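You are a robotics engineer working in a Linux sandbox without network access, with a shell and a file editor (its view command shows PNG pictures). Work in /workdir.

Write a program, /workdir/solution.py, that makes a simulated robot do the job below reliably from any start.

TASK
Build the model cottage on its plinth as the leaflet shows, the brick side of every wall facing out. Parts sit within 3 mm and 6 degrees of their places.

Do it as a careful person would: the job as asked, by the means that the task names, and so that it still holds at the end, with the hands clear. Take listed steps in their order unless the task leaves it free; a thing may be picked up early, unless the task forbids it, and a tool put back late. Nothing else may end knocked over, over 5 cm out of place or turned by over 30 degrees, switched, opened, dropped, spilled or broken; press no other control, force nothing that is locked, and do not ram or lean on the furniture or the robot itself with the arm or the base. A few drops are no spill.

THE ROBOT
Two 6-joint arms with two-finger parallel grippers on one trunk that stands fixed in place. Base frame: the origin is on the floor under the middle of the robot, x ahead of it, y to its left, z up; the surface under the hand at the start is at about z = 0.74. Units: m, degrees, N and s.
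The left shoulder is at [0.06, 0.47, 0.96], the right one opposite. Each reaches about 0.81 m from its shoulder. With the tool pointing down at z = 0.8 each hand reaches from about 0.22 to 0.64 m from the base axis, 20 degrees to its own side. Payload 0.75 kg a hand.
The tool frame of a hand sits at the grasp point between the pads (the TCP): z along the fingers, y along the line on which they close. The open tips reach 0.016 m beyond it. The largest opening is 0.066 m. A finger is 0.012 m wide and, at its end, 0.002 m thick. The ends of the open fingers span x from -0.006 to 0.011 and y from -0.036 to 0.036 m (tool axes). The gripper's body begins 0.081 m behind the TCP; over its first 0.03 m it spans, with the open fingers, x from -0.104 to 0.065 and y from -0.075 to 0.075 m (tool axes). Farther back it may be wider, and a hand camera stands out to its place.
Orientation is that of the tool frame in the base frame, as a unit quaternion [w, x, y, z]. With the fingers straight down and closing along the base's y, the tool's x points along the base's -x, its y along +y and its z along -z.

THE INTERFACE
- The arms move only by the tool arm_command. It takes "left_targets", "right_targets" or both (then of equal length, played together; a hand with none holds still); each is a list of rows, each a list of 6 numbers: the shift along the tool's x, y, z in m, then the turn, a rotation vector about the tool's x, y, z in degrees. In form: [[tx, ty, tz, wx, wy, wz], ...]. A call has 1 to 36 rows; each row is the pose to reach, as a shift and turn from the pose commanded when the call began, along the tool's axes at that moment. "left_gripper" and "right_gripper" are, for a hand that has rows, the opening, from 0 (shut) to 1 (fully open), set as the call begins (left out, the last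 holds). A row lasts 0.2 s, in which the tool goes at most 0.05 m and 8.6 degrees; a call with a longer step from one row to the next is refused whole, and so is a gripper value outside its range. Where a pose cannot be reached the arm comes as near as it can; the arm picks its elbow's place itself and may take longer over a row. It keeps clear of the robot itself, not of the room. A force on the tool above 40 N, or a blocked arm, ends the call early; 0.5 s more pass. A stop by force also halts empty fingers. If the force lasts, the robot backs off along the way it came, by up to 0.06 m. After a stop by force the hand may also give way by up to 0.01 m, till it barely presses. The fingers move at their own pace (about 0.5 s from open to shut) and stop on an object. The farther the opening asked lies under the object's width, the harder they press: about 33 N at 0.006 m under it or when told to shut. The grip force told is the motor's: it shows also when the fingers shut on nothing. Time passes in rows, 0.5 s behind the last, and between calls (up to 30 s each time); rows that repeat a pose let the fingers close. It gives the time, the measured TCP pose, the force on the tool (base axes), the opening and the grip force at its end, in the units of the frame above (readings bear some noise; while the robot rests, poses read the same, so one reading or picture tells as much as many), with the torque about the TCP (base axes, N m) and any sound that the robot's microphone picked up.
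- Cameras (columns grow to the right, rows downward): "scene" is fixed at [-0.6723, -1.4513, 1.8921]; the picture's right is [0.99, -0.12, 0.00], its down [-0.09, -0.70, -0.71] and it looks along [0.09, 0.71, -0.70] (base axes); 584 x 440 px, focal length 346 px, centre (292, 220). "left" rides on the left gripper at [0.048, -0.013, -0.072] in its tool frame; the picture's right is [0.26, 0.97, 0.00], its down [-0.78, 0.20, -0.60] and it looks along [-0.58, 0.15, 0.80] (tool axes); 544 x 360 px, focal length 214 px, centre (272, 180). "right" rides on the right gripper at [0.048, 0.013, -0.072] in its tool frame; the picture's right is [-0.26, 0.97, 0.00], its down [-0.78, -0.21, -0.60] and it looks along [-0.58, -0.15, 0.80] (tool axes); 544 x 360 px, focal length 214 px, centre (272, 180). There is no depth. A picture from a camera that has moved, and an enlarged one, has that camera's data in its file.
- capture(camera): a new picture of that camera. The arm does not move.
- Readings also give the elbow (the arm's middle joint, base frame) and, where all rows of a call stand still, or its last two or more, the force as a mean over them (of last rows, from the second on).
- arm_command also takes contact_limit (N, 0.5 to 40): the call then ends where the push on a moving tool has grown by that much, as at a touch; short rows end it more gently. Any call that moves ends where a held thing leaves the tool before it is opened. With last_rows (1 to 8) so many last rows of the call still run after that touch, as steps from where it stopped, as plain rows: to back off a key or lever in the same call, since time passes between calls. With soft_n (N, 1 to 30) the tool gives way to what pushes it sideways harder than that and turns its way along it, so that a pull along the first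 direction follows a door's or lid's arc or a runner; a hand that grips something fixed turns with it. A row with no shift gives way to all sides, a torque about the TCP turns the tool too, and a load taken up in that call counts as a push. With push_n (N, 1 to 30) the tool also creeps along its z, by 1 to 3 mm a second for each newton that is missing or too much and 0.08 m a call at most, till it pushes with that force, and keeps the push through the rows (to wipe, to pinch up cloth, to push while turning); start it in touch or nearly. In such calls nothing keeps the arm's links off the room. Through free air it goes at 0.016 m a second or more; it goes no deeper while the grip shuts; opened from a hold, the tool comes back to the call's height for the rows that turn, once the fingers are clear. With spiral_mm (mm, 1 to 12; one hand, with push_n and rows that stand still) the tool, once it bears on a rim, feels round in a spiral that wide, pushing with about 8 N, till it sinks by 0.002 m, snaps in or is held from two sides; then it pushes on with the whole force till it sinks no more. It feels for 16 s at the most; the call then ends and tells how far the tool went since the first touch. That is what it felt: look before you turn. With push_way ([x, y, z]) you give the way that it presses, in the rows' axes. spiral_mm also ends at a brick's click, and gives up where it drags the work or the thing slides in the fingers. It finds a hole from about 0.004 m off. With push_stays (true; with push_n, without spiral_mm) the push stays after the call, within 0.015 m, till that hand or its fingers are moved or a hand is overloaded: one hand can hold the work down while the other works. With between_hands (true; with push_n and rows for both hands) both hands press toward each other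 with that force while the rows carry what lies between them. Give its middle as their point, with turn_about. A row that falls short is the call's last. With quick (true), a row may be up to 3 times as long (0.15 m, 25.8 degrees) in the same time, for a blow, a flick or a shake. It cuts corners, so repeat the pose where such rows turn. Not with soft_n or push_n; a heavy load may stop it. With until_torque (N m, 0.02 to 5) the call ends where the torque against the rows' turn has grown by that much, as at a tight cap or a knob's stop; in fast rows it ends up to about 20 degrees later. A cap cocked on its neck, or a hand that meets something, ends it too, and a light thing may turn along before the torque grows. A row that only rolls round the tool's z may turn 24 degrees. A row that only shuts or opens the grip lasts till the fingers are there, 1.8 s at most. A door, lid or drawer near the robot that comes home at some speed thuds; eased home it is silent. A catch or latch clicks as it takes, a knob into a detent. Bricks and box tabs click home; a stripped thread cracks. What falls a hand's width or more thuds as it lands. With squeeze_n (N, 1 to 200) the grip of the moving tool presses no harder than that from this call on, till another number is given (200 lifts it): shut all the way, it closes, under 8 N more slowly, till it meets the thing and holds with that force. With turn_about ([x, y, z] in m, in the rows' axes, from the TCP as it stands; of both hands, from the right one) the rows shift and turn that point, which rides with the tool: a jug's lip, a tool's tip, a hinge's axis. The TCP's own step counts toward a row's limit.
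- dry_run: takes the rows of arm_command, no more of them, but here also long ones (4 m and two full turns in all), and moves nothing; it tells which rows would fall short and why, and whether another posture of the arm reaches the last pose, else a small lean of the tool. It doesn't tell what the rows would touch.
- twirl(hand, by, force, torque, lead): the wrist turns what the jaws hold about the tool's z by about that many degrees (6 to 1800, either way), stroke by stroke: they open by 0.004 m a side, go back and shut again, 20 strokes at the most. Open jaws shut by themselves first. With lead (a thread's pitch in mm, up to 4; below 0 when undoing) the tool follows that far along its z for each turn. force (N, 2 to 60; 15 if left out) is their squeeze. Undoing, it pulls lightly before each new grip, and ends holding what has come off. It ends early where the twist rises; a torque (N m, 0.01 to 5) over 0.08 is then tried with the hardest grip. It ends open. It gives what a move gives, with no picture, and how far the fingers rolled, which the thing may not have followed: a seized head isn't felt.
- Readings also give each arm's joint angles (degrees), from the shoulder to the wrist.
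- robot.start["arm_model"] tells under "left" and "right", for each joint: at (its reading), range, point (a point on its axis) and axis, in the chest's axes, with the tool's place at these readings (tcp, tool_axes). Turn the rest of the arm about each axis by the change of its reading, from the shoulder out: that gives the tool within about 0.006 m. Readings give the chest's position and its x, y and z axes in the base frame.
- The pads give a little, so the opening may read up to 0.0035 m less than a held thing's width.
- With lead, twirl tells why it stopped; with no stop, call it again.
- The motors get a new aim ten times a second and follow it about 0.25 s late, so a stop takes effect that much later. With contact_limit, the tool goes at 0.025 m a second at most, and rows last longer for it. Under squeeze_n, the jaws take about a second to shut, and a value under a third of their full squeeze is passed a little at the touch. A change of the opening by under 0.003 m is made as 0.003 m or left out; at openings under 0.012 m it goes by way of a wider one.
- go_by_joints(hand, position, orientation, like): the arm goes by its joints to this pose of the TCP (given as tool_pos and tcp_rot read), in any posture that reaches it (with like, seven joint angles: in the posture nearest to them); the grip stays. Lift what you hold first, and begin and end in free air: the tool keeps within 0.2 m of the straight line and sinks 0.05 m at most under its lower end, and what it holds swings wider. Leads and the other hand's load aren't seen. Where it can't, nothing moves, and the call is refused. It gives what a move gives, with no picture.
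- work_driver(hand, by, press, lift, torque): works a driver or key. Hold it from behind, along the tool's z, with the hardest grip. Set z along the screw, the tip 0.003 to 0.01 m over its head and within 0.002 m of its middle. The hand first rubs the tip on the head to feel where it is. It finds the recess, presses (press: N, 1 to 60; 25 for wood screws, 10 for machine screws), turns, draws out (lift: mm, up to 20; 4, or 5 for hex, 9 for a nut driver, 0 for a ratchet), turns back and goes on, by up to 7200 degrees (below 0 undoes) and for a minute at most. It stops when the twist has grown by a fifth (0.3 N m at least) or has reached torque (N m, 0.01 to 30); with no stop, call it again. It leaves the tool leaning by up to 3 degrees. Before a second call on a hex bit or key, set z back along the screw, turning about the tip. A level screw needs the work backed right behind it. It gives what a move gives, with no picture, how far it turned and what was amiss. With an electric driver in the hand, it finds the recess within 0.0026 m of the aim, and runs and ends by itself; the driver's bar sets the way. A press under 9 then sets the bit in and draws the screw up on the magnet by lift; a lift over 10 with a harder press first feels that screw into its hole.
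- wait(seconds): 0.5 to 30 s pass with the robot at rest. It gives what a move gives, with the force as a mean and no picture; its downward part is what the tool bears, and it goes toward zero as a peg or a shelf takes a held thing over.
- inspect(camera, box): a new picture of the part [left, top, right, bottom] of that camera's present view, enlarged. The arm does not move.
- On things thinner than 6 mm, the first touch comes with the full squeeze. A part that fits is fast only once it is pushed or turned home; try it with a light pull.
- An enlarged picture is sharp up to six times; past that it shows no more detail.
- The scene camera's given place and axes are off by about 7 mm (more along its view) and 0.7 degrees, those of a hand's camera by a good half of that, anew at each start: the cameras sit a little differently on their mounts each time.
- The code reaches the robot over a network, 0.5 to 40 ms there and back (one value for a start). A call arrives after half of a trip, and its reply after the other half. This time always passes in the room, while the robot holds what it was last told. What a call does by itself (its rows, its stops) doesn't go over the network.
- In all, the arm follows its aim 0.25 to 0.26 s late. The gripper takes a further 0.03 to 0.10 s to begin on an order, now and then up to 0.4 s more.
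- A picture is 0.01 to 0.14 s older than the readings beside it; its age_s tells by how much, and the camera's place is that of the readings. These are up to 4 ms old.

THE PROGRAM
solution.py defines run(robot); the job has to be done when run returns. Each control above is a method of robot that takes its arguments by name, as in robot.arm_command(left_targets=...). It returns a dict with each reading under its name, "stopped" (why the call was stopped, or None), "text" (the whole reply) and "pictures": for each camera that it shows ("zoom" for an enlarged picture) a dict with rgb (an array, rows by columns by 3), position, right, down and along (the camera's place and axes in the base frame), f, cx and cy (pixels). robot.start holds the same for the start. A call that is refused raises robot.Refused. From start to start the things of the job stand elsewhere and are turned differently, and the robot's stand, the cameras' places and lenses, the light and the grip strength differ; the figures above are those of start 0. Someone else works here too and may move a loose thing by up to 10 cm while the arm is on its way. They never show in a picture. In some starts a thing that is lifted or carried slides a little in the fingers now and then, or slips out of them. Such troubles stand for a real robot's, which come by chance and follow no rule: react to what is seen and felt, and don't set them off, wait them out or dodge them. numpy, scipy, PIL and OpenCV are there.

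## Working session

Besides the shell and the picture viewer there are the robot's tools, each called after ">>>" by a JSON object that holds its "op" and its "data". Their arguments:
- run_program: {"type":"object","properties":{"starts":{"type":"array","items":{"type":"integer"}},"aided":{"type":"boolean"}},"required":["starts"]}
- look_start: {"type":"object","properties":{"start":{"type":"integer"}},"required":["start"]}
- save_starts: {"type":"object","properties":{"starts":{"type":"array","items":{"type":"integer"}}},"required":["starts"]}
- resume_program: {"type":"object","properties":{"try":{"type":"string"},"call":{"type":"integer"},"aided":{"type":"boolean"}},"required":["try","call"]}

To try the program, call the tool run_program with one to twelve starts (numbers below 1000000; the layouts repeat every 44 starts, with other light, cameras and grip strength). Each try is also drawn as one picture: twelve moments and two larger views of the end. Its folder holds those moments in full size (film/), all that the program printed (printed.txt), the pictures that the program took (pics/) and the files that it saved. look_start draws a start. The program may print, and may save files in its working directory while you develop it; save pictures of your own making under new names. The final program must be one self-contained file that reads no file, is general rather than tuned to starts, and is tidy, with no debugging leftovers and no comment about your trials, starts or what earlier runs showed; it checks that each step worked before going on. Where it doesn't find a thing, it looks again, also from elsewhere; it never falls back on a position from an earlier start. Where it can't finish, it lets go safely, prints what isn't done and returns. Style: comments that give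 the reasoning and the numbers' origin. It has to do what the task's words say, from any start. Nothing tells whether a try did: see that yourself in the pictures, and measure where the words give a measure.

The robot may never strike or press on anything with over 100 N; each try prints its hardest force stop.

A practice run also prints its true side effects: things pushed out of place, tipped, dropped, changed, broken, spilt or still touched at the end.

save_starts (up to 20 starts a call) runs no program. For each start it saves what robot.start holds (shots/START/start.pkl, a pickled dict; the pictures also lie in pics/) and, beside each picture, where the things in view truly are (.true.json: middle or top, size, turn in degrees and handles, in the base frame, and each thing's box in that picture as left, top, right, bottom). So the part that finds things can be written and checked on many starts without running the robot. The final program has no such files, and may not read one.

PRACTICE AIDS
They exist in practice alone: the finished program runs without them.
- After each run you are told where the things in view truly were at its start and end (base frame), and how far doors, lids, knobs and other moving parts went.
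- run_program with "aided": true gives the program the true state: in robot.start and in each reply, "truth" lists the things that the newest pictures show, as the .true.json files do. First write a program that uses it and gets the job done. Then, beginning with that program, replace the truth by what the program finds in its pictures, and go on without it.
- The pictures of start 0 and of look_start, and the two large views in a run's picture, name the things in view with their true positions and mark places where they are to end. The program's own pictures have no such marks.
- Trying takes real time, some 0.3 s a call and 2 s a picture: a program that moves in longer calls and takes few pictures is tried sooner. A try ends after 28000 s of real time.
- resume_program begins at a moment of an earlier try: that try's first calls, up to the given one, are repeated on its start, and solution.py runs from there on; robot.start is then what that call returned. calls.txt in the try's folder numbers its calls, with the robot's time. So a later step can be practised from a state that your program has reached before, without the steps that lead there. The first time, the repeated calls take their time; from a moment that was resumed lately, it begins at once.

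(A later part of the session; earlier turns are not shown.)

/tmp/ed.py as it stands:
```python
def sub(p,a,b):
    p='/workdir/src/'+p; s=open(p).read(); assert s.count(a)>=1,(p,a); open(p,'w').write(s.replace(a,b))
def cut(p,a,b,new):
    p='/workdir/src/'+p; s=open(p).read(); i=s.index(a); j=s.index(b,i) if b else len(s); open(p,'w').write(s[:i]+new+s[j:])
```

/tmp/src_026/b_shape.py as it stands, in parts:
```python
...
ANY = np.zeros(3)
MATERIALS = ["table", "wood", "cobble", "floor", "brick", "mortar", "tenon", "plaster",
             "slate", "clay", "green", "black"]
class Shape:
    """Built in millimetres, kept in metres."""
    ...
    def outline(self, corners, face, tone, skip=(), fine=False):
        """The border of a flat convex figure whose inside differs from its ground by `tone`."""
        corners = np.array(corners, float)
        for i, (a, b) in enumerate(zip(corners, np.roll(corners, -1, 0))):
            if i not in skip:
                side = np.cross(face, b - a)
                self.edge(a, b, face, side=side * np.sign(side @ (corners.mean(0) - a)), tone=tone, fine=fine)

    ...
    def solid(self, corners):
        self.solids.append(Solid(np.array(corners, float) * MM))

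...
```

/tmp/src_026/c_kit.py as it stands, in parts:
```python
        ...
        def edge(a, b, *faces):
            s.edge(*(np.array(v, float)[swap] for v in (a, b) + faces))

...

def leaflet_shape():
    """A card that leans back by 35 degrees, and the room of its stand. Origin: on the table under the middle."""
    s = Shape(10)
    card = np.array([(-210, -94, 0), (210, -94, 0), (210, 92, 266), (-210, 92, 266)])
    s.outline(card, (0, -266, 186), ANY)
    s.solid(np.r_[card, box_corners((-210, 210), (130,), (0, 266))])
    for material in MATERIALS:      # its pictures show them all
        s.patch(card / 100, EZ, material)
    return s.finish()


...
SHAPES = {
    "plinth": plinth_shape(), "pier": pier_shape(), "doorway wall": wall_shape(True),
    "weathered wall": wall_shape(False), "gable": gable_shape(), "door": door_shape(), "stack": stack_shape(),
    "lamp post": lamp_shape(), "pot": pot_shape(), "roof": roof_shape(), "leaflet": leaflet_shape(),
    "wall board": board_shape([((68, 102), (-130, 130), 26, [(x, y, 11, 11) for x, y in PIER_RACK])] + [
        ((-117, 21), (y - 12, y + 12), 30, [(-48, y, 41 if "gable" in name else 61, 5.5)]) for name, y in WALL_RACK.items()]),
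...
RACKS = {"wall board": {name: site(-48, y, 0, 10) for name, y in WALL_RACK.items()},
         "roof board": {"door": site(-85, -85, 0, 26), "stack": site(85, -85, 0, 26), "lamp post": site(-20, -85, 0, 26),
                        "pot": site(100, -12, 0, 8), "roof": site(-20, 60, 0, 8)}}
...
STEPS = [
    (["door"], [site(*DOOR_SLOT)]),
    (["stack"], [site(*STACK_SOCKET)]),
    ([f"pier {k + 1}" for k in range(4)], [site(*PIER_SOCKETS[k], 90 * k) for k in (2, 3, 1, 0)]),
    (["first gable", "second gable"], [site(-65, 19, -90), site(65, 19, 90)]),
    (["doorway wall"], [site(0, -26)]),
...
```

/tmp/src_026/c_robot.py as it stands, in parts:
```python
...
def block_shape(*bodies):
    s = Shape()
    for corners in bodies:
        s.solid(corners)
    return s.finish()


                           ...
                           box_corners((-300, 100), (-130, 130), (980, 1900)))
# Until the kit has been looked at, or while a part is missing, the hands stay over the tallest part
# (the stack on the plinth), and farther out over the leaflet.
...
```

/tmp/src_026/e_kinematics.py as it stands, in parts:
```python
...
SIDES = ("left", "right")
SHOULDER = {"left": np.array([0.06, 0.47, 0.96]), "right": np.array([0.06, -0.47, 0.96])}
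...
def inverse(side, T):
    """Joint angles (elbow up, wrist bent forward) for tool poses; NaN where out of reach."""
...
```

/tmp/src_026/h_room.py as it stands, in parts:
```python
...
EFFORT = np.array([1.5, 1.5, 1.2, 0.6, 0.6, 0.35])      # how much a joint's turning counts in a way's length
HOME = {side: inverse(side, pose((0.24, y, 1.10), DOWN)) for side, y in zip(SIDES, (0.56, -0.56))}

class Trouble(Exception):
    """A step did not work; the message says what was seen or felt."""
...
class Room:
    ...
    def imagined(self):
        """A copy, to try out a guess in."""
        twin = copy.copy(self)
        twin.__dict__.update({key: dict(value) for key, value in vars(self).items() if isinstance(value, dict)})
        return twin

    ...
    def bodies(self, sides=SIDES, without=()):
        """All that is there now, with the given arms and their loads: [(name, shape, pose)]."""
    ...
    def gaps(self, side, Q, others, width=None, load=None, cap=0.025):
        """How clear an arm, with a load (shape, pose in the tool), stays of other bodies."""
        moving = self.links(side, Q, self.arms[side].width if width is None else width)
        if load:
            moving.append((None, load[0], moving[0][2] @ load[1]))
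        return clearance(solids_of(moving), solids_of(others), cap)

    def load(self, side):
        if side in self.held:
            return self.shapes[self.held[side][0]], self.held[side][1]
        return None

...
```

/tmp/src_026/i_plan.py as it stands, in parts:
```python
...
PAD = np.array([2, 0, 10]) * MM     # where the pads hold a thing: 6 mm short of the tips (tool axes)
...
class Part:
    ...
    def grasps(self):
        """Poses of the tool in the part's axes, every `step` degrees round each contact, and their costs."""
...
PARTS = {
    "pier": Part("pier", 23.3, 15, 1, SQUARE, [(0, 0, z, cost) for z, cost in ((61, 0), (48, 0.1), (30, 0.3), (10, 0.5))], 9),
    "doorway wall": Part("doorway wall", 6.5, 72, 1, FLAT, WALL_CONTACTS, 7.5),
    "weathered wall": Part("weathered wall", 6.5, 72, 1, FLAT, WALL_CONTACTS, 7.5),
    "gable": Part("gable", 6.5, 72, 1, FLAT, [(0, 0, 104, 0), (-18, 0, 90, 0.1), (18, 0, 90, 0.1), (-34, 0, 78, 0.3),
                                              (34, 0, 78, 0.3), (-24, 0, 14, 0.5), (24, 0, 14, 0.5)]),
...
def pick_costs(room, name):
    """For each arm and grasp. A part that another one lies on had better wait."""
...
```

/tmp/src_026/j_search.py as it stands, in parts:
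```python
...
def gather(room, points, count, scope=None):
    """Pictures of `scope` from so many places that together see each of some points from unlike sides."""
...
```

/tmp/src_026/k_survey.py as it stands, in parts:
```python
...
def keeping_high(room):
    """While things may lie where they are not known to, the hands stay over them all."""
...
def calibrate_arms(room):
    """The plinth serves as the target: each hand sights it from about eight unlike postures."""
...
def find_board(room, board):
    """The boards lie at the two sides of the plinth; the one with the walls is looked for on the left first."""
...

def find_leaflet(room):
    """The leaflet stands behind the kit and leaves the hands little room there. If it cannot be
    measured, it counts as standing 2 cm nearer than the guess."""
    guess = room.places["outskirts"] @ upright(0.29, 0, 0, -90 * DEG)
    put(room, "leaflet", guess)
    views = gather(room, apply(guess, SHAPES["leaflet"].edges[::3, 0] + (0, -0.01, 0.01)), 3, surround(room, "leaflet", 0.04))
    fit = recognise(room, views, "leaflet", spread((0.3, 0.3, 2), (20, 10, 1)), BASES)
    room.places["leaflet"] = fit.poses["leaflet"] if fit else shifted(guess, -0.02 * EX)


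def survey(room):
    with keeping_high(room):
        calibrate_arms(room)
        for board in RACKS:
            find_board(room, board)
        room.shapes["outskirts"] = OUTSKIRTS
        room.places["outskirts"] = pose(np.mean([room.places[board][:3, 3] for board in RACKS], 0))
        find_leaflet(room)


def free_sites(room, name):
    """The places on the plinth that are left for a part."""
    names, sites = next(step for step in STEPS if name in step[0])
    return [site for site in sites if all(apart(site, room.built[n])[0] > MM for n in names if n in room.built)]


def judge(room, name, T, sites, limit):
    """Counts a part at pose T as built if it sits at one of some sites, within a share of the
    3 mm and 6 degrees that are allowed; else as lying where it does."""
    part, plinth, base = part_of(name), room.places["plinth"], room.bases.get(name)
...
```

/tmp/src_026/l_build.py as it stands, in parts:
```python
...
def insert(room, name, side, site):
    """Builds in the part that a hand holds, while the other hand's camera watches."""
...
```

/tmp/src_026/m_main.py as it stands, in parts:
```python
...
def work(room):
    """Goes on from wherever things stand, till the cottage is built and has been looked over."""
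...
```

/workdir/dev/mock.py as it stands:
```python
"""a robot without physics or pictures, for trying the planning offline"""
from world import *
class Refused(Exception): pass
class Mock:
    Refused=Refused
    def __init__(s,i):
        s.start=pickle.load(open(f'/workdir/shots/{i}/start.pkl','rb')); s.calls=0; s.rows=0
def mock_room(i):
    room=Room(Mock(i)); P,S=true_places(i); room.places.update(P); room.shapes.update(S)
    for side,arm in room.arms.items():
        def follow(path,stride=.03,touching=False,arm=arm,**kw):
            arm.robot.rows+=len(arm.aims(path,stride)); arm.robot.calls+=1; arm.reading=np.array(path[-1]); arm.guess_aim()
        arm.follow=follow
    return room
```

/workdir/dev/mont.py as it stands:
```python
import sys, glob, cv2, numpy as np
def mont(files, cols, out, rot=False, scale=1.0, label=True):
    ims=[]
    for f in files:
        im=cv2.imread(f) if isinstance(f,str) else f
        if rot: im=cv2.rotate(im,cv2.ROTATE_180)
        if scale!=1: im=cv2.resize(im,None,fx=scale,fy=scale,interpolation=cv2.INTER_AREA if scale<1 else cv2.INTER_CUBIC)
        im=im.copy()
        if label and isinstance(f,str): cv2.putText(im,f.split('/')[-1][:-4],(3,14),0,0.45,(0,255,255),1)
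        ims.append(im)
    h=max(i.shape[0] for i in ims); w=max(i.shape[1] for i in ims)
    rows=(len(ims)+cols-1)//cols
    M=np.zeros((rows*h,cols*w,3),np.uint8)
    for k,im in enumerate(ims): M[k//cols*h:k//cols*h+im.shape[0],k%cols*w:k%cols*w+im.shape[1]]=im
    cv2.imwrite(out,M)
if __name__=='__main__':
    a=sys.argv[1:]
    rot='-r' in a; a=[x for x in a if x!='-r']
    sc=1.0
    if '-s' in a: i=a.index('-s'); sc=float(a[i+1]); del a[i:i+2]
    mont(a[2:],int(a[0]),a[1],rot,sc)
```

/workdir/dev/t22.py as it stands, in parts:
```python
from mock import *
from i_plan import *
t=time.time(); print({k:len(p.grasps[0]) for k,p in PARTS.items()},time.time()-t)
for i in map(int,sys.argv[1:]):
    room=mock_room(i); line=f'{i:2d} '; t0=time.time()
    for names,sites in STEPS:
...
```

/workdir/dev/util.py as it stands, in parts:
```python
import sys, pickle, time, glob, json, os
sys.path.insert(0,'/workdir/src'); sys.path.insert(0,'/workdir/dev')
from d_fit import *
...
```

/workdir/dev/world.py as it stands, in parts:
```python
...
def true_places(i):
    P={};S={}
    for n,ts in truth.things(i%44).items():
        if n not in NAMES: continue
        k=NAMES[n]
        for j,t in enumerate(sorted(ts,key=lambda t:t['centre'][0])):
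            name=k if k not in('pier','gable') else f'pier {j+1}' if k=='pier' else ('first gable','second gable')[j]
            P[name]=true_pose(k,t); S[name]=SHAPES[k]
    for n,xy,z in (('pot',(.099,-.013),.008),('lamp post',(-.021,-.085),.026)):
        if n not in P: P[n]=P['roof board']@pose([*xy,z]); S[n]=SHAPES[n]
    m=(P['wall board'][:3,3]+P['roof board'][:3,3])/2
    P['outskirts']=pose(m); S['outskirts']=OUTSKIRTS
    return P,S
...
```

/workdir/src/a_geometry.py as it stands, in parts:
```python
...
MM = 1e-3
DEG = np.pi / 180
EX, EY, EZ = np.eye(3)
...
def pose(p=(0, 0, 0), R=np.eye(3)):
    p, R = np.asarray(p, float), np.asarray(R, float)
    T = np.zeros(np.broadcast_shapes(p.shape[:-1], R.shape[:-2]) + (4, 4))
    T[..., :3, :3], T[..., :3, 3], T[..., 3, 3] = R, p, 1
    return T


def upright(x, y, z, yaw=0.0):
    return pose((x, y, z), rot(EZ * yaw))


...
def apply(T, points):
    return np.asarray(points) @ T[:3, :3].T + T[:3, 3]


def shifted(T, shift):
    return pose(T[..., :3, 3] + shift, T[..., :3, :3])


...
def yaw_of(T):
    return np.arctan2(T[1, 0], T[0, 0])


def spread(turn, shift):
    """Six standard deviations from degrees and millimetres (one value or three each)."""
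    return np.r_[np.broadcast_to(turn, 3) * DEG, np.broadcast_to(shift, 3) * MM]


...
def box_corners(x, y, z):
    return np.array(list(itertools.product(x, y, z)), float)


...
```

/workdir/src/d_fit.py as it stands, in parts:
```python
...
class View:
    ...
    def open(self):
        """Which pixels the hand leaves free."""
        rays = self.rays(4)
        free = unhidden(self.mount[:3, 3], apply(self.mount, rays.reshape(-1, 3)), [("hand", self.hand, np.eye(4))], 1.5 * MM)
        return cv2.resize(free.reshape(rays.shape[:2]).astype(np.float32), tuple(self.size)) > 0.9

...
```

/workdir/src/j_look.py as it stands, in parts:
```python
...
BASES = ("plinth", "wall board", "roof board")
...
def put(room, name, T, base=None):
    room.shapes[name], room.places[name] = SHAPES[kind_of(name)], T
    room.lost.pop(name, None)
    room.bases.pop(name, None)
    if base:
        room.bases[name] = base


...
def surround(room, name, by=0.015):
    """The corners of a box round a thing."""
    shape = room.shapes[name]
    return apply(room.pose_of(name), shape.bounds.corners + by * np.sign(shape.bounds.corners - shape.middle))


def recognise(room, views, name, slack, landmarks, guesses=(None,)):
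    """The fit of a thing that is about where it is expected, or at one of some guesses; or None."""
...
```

View /tmp/a.jpg

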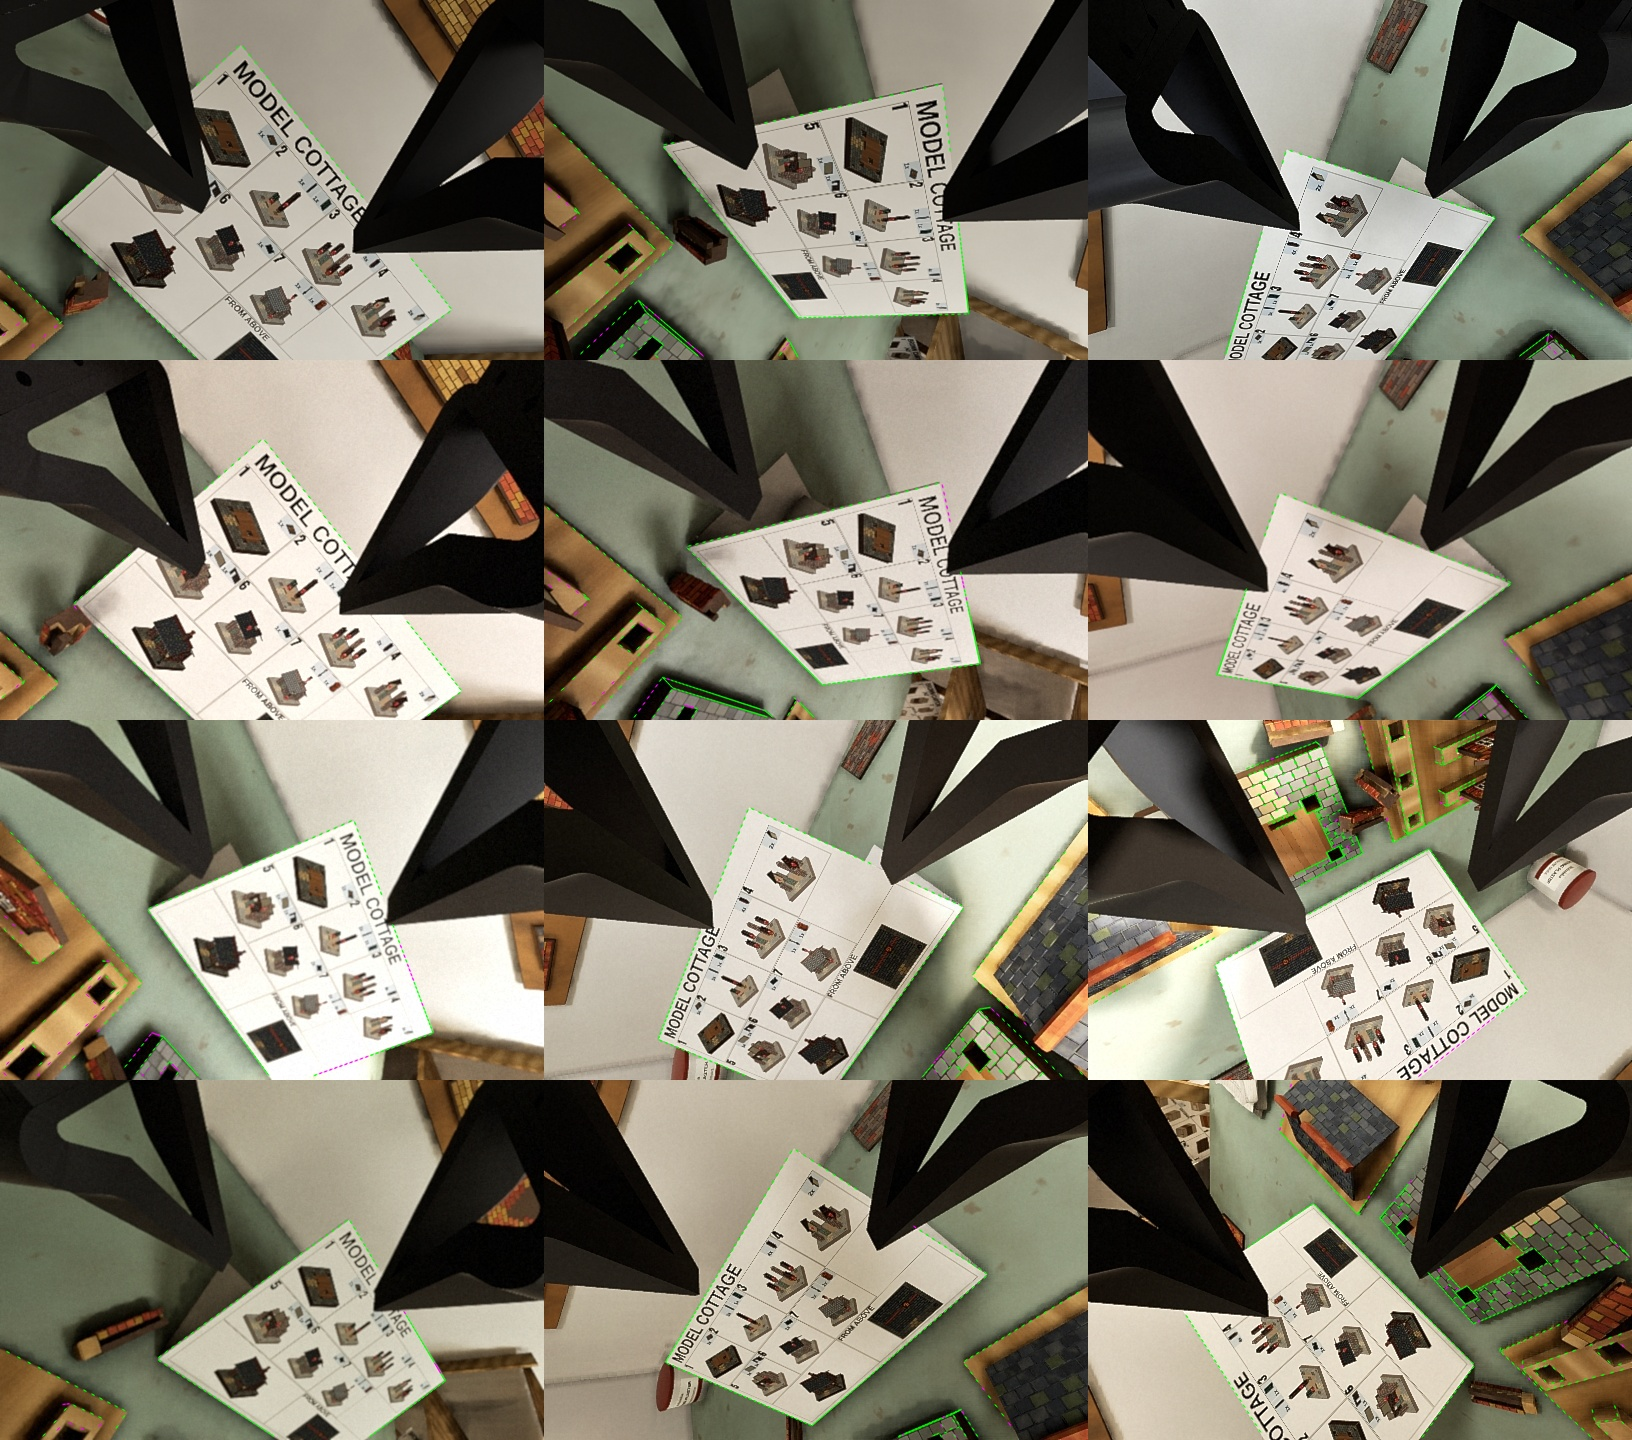

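```bash
cd /workdir; cat > /tmp/e.py <<'E'
import sys; sys.path.insert(0,'/workdir/dev')
from ed import *
cut('c_kit.py','def leaflet_shape','    for material in MATERIALS','''def leaflet_shape():
    """A card that leans back by 30 degrees, and the room of its stand. Origin: under the middle of its lower edge."""
    s = Shape(10)
    card = np.array([(-212, 0, 2), (212, 0, 2), (212, 151, 264), (-212, 151, 264)])
    s.outline(card, (0, -262, 151), ANY)
    s.solid(np.r_[card, box_corners((-212, 212), (200,), (0, 264))])
''')
cut('c_robot.py','# Until the kit','','''# Until the kit has been looked at, or while a part is missing, the hands stay over the tallest part (the
# stack on the plinth), farther out over the leaflet, and off the nearest that the room's sides can be.
UNKNOWN = block_shape(box_corners((200, 900), (-700, 700), (700, 930)), box_corners((700, 900), (-400, 400), (700, 1020)),
                      box_corners((-300, 900), (645, 700), (700, 2000)), box_corners((450, 900), (-700, -620), (700, 2000)))
# Other things lie beyond the boards at either side; then come the room's wall on the left and a shelf
# on the right. Origin: on the table midway between the boards.
OUTSKIRTS = block_shape(box_corners((-150, 480), (-800, -440), (0, 50)), box_corners((-150, 480), (520, 800), (0, 50)),
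                        box_corners((-800, 480), (715, 800), (0, 1200)), box_corners((80, 480), (-800, -740), (0, 1200)))
''')
sub('h_room.py','(0.56, -0.56)','(0.5, -0.5)')
cut('k_survey.py','def find_leaflet','def free_sites','''def find_leaflet(room):
    """The leaflet stands 0.2 m behind the middle of the kit, and leaves the hands little room there."""
    guesses = [room.places["outskirts"] @ upright(0.2, y, 0, -90 * DEG) for y in (0, -0.03, 0.03, -0.06, 0.06)]
    trial = room.imagined()
    put(trial, "leaflet", guesses[0])
    views = gather(trial, apply(guesses[0], SHAPES["leaflet"].edges[::3, 0] + (0, -0.01, 0.01)), 3, surround(trial, "leaflet", 0.07))
    fit = recognise(trial, views, "leaflet", spread((0.5, 0.3, 2), (12, 8, 1)), BASES, guesses)
    if not fit:
        raise Trouble("the leaflet is not found")
    put(room, "leaflet", fit.poses["leaflet"])


def survey(room):
    """Finds what is not known yet of the arms' errors and the things that carry or bound the work."""
    if all(name in room.places for name in (*BASES, "leaflet")):
        return
    with keeping_high(room):
        if "plinth" not in room.places:
            calibrate_arms(room)
        for board in RACKS:
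            if board not in room.places:
                find_board(room, board)
        if "leaflet" not in room.places:
            room.shapes["outskirts"] = OUTSKIRTS
            room.places["outskirts"] = pose(np.mean([room.places[board][:3, 3] for board in RACKS], 0))
            find_leaflet(room)


''')
E
python /tmp/e.py; cd dev; sed -i "s/    P\['outskirts'\]=pose(m); S\['outskirts'\]=OUTSKIRTS/    m[2]=TABLE; P['outskirts']=pose(m); S['outskirts']=OUTSKIRTS; P['leaflet']=pose(m)@upright(.198,0,0,-90*DEG); S['leaflet']=SHAPES['leaflet']/" world.py; python - <<'E'
import pickle,glob,numpy as np
np.set_printoptions(precision=2,suppress=True)
for r in glob.glob('/workdir/runs/026*'):
    d,arms,_=pickle.load(open(sorted(glob.glob(r+'/cp/*'))[0],'rb'))
    print([np.degrees(a['offsets']) for a in arms.values()])
E
sed -i 's/^t=time.time(); print.*$//; s/^from i_plan import \*/from i_plan import *\nfrom j_look import put/' t22.py; sed -i 's/room=mock_room(i); line/room=mock_room(i); room.bases={n:"wall board" for n in room.places if n in NAMES and "pier" not in n}; line/' t22.py
export OMP_NUM_THREADS=1; (python t22.py $(seq 0 2 43) > /tmp/p0.txt & python t22.py $(seq 1 2 43) > /tmp/p1.txt; wait); sort -n /tmp/p0.txt /tmp/p1.txt
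```

```text
[array([-1.37,  0.54, -0.87,  1.85,  0.05,  3.74]), array([-0.76,  0.37, -0.55,  0.27,  3.05,  1.64])]
[array([ 0.08, -0.03, -0.55, -1.21,  0.28,  0.78]), array([ 0.88,  0.8 , -0.42, -3.34, -0.41,  2.34])]
[array([ 0.35,  0.04,  0.23, -0.28,  0.78,  2.36]), array([ 0.63,  0.24, -0.36, -1.79,  0.74,  5.18])]
[array([-0.11,  0.25, -0.23,  1.27,  0.61,  2.93]), array([ 0.86,  0.28, -0.25, -1.45, -1.04, -0.14])]
 0 do:R7 st:R15 pi:LR54/3 pi:L18 pi:LR63 pi:L9 fi:L30 se:LR60 do:L30 we:L38^8 ro:R30 la:R0 po:R15  21s
 1 do:R0 st:R0 pi:LR9 pi:L27 pi:LRLR9 pi:L54 fi:L15 se:LR45 do:L30 we:L45^16/4 ro:R15 la:R0 po:R0  20s
 2 do:L30 st:R30 pi:LR18 pi:L0 pi:L18 pi:L0 fi:L0 se:L45 do:L30 we:L15 ro:R15 la:R0 po:R30  19s
 3 do:R15 st:R30 pi:LR18 pi:L9 pi:L54 pi:L0 fi:L15 se:L45 do:L30 we:L30 ro:R30 la:R0 po:R30  17s
 4 do:R15 st:R15 pi:LR18 pi:L18 pi:L36 pi:L63 fi:L15 se:L45 do:L30 we:L38^8/3 ro:R30 la:R0 po:R30  17s
 5 do:L30 st:R30 pi:LR27 pi:L9 pi:L18 pi:L0 fi:L0 se:L45 do:L30 we:L15 ro:R30 la:R0 po:R30  14s
 6 do:R15 st:R30 pi:R36 pi:LR54 pi:LR63 pi:LR27 fi:LR45 se:LR75 do:L60^48/6 we:LR45^48/5 ro:R30 la:R0 po:R30  13s
 7 do:R7 st:R15 pi:LR18 pi:L0 pi:LR18 pi:L0 fi:L0 se:L45 do:L30 we:L23 ro:R30 la:R0 po:R15  18s
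 8 do:R15 st:R15 pi:LRLR18 pi:L18 pi:L27 pi:L0 fi:L15 se:L45 do:L30 we:L30 ro:R30 la:R0 po:R15  17s
 9 do:L15 st:R45 pi:LR36 pi:L0 pi:L27 pi:L0 fi:L0 se:L45 do:L30 we:L15 ro:R30 la:R0 po:R45  17s
10 do:R7 st:R15 pi:LRLR18 pi:L27 pi:L54 pi:L9 fi:L30 se:L60/3 do:L30 we:L45^48/5 ro:R15 la:R0 po:R15  19s
11 do:R15 st:R15 pi:LR36 pi:L27 pi:L27 pi:L0 fi:L15 se:L45 do:L30 we:L38^8/3 ro:R30 la:R0 po:R30  19s
12 do:L52 st:R75 pier:FAIL(1,inf) pi:L27 pi:LR81/4 pi:L9 fi:L30 se:L60 do:L30 we:L52^48/5 ro:R60/3 la:R15 po:R45  12s
13 do:L30 st:R30 pi:LR54/3 pi:L0 pi:L18 pi:L0 fi:L0 se:L45 do:L30 we:L15 ro:R30 la:R0 po:R30  20s
14 do:R0 st:R0 pi:LR9 pi:L27 pi:L45/3 pi:L0 fi:L15 se:LR45 do:L30 we:L45^40/5 ro:R15 la:R0 po:R0  20s
15 do:R8 st:R15 pi:LR18 pi:L18 pi:L45 pi:L0 fi:L15 se:L45 do:L30 we:L23 ro:R30 la:R0 po:R15  20s
16 do:R15 st:R30 pi:RLR18 pi:L36 pi:LR72 pier:FAIL(inf,0) fi:L30 se:LR60 do:L38^8/3 we:LR30^40/4 ro:R30 la:R0 po:R30  16s
17 do:L15 st:R60 pier:FAIL(0,inf) pi:L0 pi:L36 pi:L0 fi:L0 se:L45 do:L30 we:L15 ro:R45 la:R15 po:R45  16s
18 do:R15 st:R30 pi:LR18 pi:L9 pi:L45 pi:L0 fi:L15 se:L60/3 do:L30 we:L22 ro:R15 la:R0 po:R30  14s
19 do:R23 st:R30 pi:LRLR36 pi:L54 pi:LR63 pi:L18 fi:L30 se:LR75 do:L38^8/3 we:LR45^48/5 ro:R30 la:R0 po:R30  17s
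20 do:R15 st:R30 pi:LR18 pi:L9 pi:LRL45 pi:L0 fi:L15 se:L60/3 do:L30 we:L22 ro:R30 la:R0 po:R30  16s
21 do:R15 st:R15 pi:LR9 pi:L18 pi:L54 pi:L0 fi:L15 se:L60 do:L30 we:L45^16/3 ro:R30 la:R0 po:R30  20s
22 do:R30/4 st:R45 pier:FAIL(0,inf) pi:L54 pi:LR81 pi:L36 fi:L30 se:LR75 do:L38 we:L52^48/6 ro:R45 la:R0 po:R45  13s
23 do:R7 st:R15 pi:RLR18 pi:L27 pi:LR63/3 pi:L9 fi:L30 se:LR60 do:L30 we:L38^40/4 ro:R30 la:R0 po:R30  17s
24 do:R15 st:R15 pi:LR36 pi:L0 pi:L18 pier:FAIL(inf,0) fi:L0 se:L45 do:L30 we:L15 ro:R30 la:R0 po:R30  20s
25 do:L30 st:R30 pi:LR18 pi:L0 pi:L18 pi:L0 fi:L0 se:L45 do:L30 we:L23 ro:R15 la:R0 po:R30  16s
26 do:L38 st:R30 pi:LRLR27 pi:L9 pi:L18 pi:L0 fi:L0 se:L45 do:L30 we:L23 ro:R30 la:R0 po:R30  16s
27 do:R0 st:R0 pi:LRLR18 pi:L27 pi:R45 pi:L9 fi:L30 se:LR45 do:L30 we:L38^40/4 ro:R0 la:R0 po:R0  18s
28 do:R8 st:R15 pi:LR18 pi:L9 pi:L27 pi:L0 fi:L0 se:L45 do:L30 we:L23 ro:R30 la:R0 po:R15  18s
29 do:R0 st:R0 pi:LRLR18 pi:L27 pi:LR63 pi:L18 fi:L45 se:LR60 do:L30 we:L45^32/4 ro:R15 la:R0 po:R15  19s
30 do:R15 st:R30 pi:LRLR18 pi:L9 pi:L45 pi:L0 fi:L15 se:L60/3 do:L30 we:L22 ro:R30 la:R0 po:R30  16s
31 do:L15 st:R45 pi:LR54 pi:L0 pi:L18 pi:L0 fi:L0 se:L45 do:L30 we:L15 ro:R45 la:R15 po:R45  13s
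32 do:L22 st:R30 pi:LR27 pi:L0 pi:L18 pi:L0 fi:L0 se:L45 do:L30 we:L15 ro:R30 la:R0 po:R30  19s
33 do:R23 st:R30 pi:LRLR27 pi:L54 pi:LRLR18 pi:L18 fi:L30 se:LR60 do:L30 we:L52^48/6 ro:R30 la:R0 po:R30  17s
34 do:R8 st:R15 pi:LR18 pi:L27 pi:L45 pi:L36 fi:L30 se:L60 do:L30 we:L45^48/5 ro:R15 la:R0 po:R15  18s
35 do:R0 st:R0 pi:LR9 pi:L45 pi:LR9 pi:L18 fi:L45 se:LR60 do:L38^8/3 we:L45^48/5 ro:R0 la:R0 po:R0  18s
36 do:R30 st:R45 pi:RLR45 pi:LRL54 pi:LRLR18 pi:L36 fi:L30 se:LR75 do:L45^40/5 we:LR52^48/5 ro:R30 la:R0 po:R30  14s
37 do:R15 st:R30 pi:R36 pi:R54 pi:LRLR18 pi:L36 fi:LR45 se:LR75 do:L52^48/5 we:LR45^48/5 ro:R15 la:R0 po:R30  14s
38 do:R15 st:R15 pi:LR18 pi:L18 pi:L45 pi:L0 fi:L15 se:L60 do:L30 we:L30 ro:R30 la:R0 po:R30  17s
39 do:R7 st:R15 pi:LR18 pi:L27 pi:LR63 pier:FAIL(inf,0) fi:L30 se:LR60 do:L30 we:L45^40/5 ro:R30 la:R0 po:R30  17s
40 do:R8 st:R15 pi:LR18 pi:R45 pi:R63 pier:FAIL(inf,0) fi:L45 se:LR60 do:L45^40/5 we:LR30^40/4 ro:R15 la:R0 po:R15  15s
41 do:L38 st:R30 pi:LR18 pi:L18 pi:L27 pi:L0 fi:L15 se:L45 do:L30 we:L30 ro:R15 la:R0 po:R30  23s
42 do:R15 st:R30 pi:LR18 pi:L9 pi:L36 pi:L18 fi:L15 se:L45 do:L30 we:L30 ro:R30 la:R0 po:R30  18s
43 do:R0 st:R0 pi:LR9 pi:R27 pi:RLR9 pi:L18 fi:L30 se:LR60 do:L38^8/3 we:LR8 ro:R0 la:R0 po:R0  25s
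```

```bash
cd /workdir/dev; cat > u1.py <<'E'
from mock import *
from i_plan import *
import h_room
G=PARTS['pier'].grasps[0]
def report(room,name,T,lab,heights):
    others=room.bodies((),[name])
    for side in SIDES:
        tools=T@G; way=np.stack([shifted(tools,EZ*z) for z in heights],1); Q=inverse(side,way)/DEG
        ok=np.isfinite(Q).all((1,2))&(Q[...,1]<72).all(1)&(Q[...,2]>14).all(1)&(np.abs(Q[...,[3,5]])<172).all((1,2))&(Q[...,4]<122).all(1)
        if not ok.any(): continue
        g=room.gaps(side,Q[ok,0]*DEG,others,.0323,cap=.012)/MM
        idx=np.flatnonzero(ok)[g>1]; g=g[g>1]
        print('  ',lab,side,ok.sum(),'free',len(idx))
        bad=np.maximum(Q[idx,:,1].max(1)-66,(26-Q[idx,:,2].min(1))/3).clip(0)+(18-Q[idx,:,4].min(1)).clip(0)/4
        for k in np.argsort(bad)[:3]:
            print('      ',Q[idx[k],0].round(0),Q[idx[k],-1].round(0),'gap',g[k].round(1),'tilt',np.round(np.arccos(-tools[idx[k],2,2])/DEG),'pad',(apply(G[idx[k]],PAD)/MM).round())
for i in (12,17,22):
    room=mock_room(i); P=room.places['plinth']; print(i,P[:3,3],yaw_of(P)/DEG)
    room.places['door']=P@STEPS[0][1][0]; room.places['stack']=P@STEPS[1][1][0]
    T=P@STEPS[2][1][0]; print('  site',T[:3,3]*1000, [np.hypot(*(T[:3,3]-SHOULDER[s])[:2]).round(3) for s in SIDES])
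    report(room,'x',T,'place',(0,.033))
for i in (16,24,39,40):
    room=mock_room(i); print(i,room.places['outskirts'][:3,3]*1000)
    for k in range(1,5):
        n=f'pier {k}'
        if not np.isfinite(pick_costs(room,n).min()):
            T=room.places[n]; print('  ',n,apply(T,SHAPES['pier'].middle)*1000,T[:3,2],[np.hypot(*(apply(T,SHAPES['pier'].middle)-SHOULDER[s])[:2]).round(3) for s in SIDES])
            report(room,n,T,'pick',(0,.033))
E
OMP_NUM_THREADS=1 python u1.py; python mont.py 2 /tmp/a.jpg -s 1.3 ../shots/16/pics/000_scene.png ../shots/24/pics/000_scene.png ../shots/39/pics/000_scene.png ../shots/40/pics/000_scene.png
```

```text
12 [0.55 0.06 0.77] -87.0
  site [615.31  -4.56 766.  ] [0.73, 0.725]
   place right 11 free 0
17 [0.44 0.1  0.77] -83.0
  site [514.44  48.28 766.  ] [0.62, 0.689]
   place left 141 free 0
   place right 60 free 15
       [36. 67. 38. 56. 58. 95.] [36. 64. 38. 55. 60. 98.] gap 12.0 tilt 54.0 pad [ 0.  0. 61.]
       [ 35.  67.  43.  70.  57. -96.] [ 35.  63.  43.  68.  58. -93.] gap 12.0 tilt 63.0 pad [ 0.  0. 61.]
       [ 36.  67.  37.  56.  58. -84.] [ 36.  64.  37.  54.  60. -81.] gap 12.0 tilt 54.0 pad [ 0.  0. 61.]
22 [ 0.53 -0.01  0.77] -88.0
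  site [596.23 -67.73 766.  ] [0.759, 0.67]
   place right 82 free 9
       [23. 67. 38. 57. 65. 90.] [23. 64. 38. 55. 66. 93.] gap 1.2 tilt 54.0 pad [ 0.  0. 61.]
       [ 23.  67.  37.  56.  65. -89.] [ 23.  64.  37.  55.  67. -86.] gap 8.6 tilt 54.0 pad [ 0.  0. 61.]
       [ 22.  68.  41.  68.  65. -99.] [ 22.  64.  42.  67.  66. -96.] gap 1.6 tilt 63.0 pad [ 0.  0. 61.]
16 [460. -35. 740.]
   pier 4 [571.  72. 768.] [-0.09 -0.9   0.42] [0.648, 0.745]
   pick left 62 free 2
       [-28.  71.  32. -44.  65. -97.] [ -28.   67.   33.  -43.   67. -100.] gap 6.4 tilt 43.0 pad [ 0.  0. 61.]
       [-29.  71.  31. -44.  66.  82.] [-29.  68.  32. -43.  68.  80.] gap 7.9 tilt 43.0 pad [ 0.  0. 61.]
   pick right 24 free 0
24 [400.5  14.5 740. ]
   pier 4 [629. 269. 752.] [-0.16 -0.99  0.  ] [0.603, 0.933]
   pick left 101 free 23
       [-12.  68.  34. -18.  78.  91.] [-12.  65.  33. -18.  81.  90.] gap 4.7 tilt 18.0 pad [ 0.  0. 10.]
       [-11.  68.  34. -18.  78. -88.] [-11.  65.  34. -18.  81. -89.] gap 4.7 tilt 18.0 pad [ 0.  0. 10.]
       [-14.  69.  32.  -9.  79. -94.] [-14.  66.  31.  -9.  82. -94.] gap 5.3 tilt 9.0 pad [ 0.  0. 10.]
39 [454.5 -36.  740. ]
   pier 4 [670. 217. 752.] [-0.09 -1.    0.  ] [0.66, 0.919]
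   pick left 32 free 0
40 [453.5 -90.5 740. ]
   pier 4 [663. 120. 752.] [-0.75 -0.66  0.  ] [0.697, 0.844]
```

```bash
cd /workdir; grep -n -A22 "holding doorway" runs/026_start30/log.txt | cut -c1-230 | head -40; grep -h -E "press [12N]" runs/026_*/log.txt | awk '{print}' | grep -E "press [0-9A-Za-z]+ 64" | cut -c1-120; python dev/mont.py 1 /tmp/a.jpg runs/026_start30/fits/040.jpg runs/026_start30/fits/041.jpg
```

```text
199:[ 909  113] checkpoint 303 holding doorway wall
200-[ 931  115]   fit40 doorway wall [('l', 0.6, 57), ('r', 0.68, 250)] {'plinth': 0.78, 'door': 0.67, 'stack': 0.61, 'pier 2': 0.61} moved [ 0.31  0.07 -0.35 -0.11 -3.32  0.2 ]
201-[ 931  115]    doubt 0.31
202-[ 931  115] hover doorway wall lean [0. 0. 0.] [ 0.03 -0.25 -0.07  2.65 -4.99  1.79]
203-[ 938  115]   press 1 64 [-0.8  -0.32  0.03 -0.87 -1.35  6.54] [-0.4  1.2  7.5]
204-[ 946  115]   press 2 64 [ 0.29 -0.3  -0.86 -2.4  -2.15  0.3 ] [ 1.  -0.6  3.2]
205-[ 949  115]   press 1 43 [-0.42 -0.39 -0.44 -0.36 -0.91  7.15] [-2.2  3.6  9.2]
206-[ 959  115]   press 2 43 [ 0.07 -0.7  -0.98  0.01 -0.81  1.92] [-0.2  0.8  5.2]
207-[ 963  115]   press 1 21 [ 0.13 -0.63 -0.87  1.35  1.31  4.33] [-2.   5.7 11.2]
208-[ 971  115]   press 2 21 [ 0.08 -0.63 -0.48  1.39  0.28  4.1 ] [-4.2  8.2  7.5]
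209-[ 977  115]   press None 21 [-0.07 -0.69 -0.71  1.91 -0.07  3.03] [-0.7  2.7  7.1]
210-[ 977  115] seat 0.0 [-0.07 -0.69 -0.71  1.91 -0.07 24.53] [-0.7  2.7  7.1]
211-[ 988  121]   fit41 doorway wall [('l', 0.49, 90), ('r', 0.27, 250)] {'plinth': 0.63, 'door': 0.4, 'pier 2': 0.55, 'pier 3': 0.37} moved [ 1.46  2.79  1.51 -0.39  2.67  6.03]
212-[ 994  126]   fit42 doorway wall [('l', 0.54, 75), ('r', 0.27, 250)] {'plinth': 0.64, 'door': 0.32, 'pier 2': 0.55, 'pier 3': 0.36} moved [ 0.26 -0.98 -0.25  0.63 -0.59  6.37]
213-[1023  135]   fit43 doorway wall [('l', 0.44, 53), ('1', 0.27, 250), ('r', 0.36, 85)] {'plinth': 0.62, 'door': 0.23, 'pier 2': 0.52, 'pier 3': 0.45} moved [-1.11 -0.27 -0.57  0.74 -0.95 -3.33]
214-[1032  143]   fit44 doorway wall [('l', 0.65, 74), ('1', 0.23, 250), ('r', 0.35, 73)] {'plinth': 0.63, 'door': 0.25, 'pier 2': 0.5, 'pier 3': 0.43} moved [ 1.73 -3.05 -0.66  0.79 -0.61  6.48]
215-[1057  155]   fit45 doorway wall [('l', 0.49, 75), ('1', 0.23, 250), ('1', 0.29, 118), ('r', 0.25, 250)] {'plinth': 0.57, 'door': 0.37, 'pier 2': 0.56, 'pier 3': 0.5} moved [0.49 0.47 0.7  0.28 0.6  4.42]
216-[1070  168]   fit46 doorway wall [('l', 0.5, 74), ('1', 0.25, 250), ('1', 0.26, 108), ('r', 0.24, 250)] {'plinth': 0.58, 'door': 0.51, 'pier 2': 0.56, 'pier 3': 0.51} moved [-2.18 -1.95  1.99 -0.73  2.13  2.87]
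217-[1070  168] TROUBLE the doorway wall is not seen in its place
218-[1070  168] checkpoint 325 trouble
219-[1124  176]   fit47 plinth [('1', 0.65, 250), ('1', 0.64, 245), ('1', 0.67, 247), ('1', 0.68, 250)] {'door': 0.52, 'stack': 0.56, 'pier 1': 0.6, 'pier 2': 0.65, 'pier 3': 0.64, 'pier 4': 0.61, 'first g': 0.65, 'second ': 0.67,
220-[1125  177]   fit48 door [('1', 0.74, 23), ('1', 0.82, 40), ('1', 0.71, 43), ('1', 0.61, 68)] {'plinth': 0.66} moved [0.21 4.36 0.35 1.49 1.51 0.44]
221-[1125  177] judge door False [0.22 4.36 0.32 1.43 1.53 0.49]
[1187  174]   press 1 64 [ 0.14 -0.21 -0.37  0.08 -0.34 -1.3 ] [ 1.3 -0.8  2. ]
[1283  183]   press 1 64 [ 0.09  0.14 -0.14  0.22 -0.97  0.21] [ 0.5 -0.6  1.4]
[1348  189]   press 1 64 [ 0.21 -0.11 -0.18  0.39  0.24 -0.24] [ 0.6 -1.5  1.9]
[1419  197]   press 1 64 [ 0.04  0.12 -0.02  0.35 -0.11 -0.39] [ 1.  -1.8  2.1]
[ 785  102]   press 1 64 [-0.11  0.03 -0.11  0.45  0.38 -1.14] [ 5.3 -5.3  1.9]
[ 852  108]   press 1 64 [-0.04 -0.1  -0.24 -0.7   0.12 -2.48] [-0.1 -2.7  0.8]
[ 938  115]   press 1 64 [-0.8  -0.32  0.03 -0.87 -1.35  6.54] [-0.4  1.2  7.5]
[ 946  115]   press 2 64 [ 0.29 -0.3  -0.86 -2.4  -2.15  0.3 ] [ 1.  -0.6  3.2]
[1269  190]   press 1 64 [-0.03 -0.18  0.45 -0.7   0.03 -4.24] [0.3 1.9 2.3]
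[1602  228]   press 1 64 [-0.04 -0.32 -0.03 -0.2   0.23 -0.09] [ 0.7 -0.8  1.6]
[1687  235]   press 1 64 [ 0.15  0.05  0.03  0.03  1.02 -1.96] [ 0.9 -0.3  1.9]
[1786  247]   press 1 64 [-0.05 -0.    0.26 -0.71 -0.18 -0.96] [0.9 0.  1.7]
```

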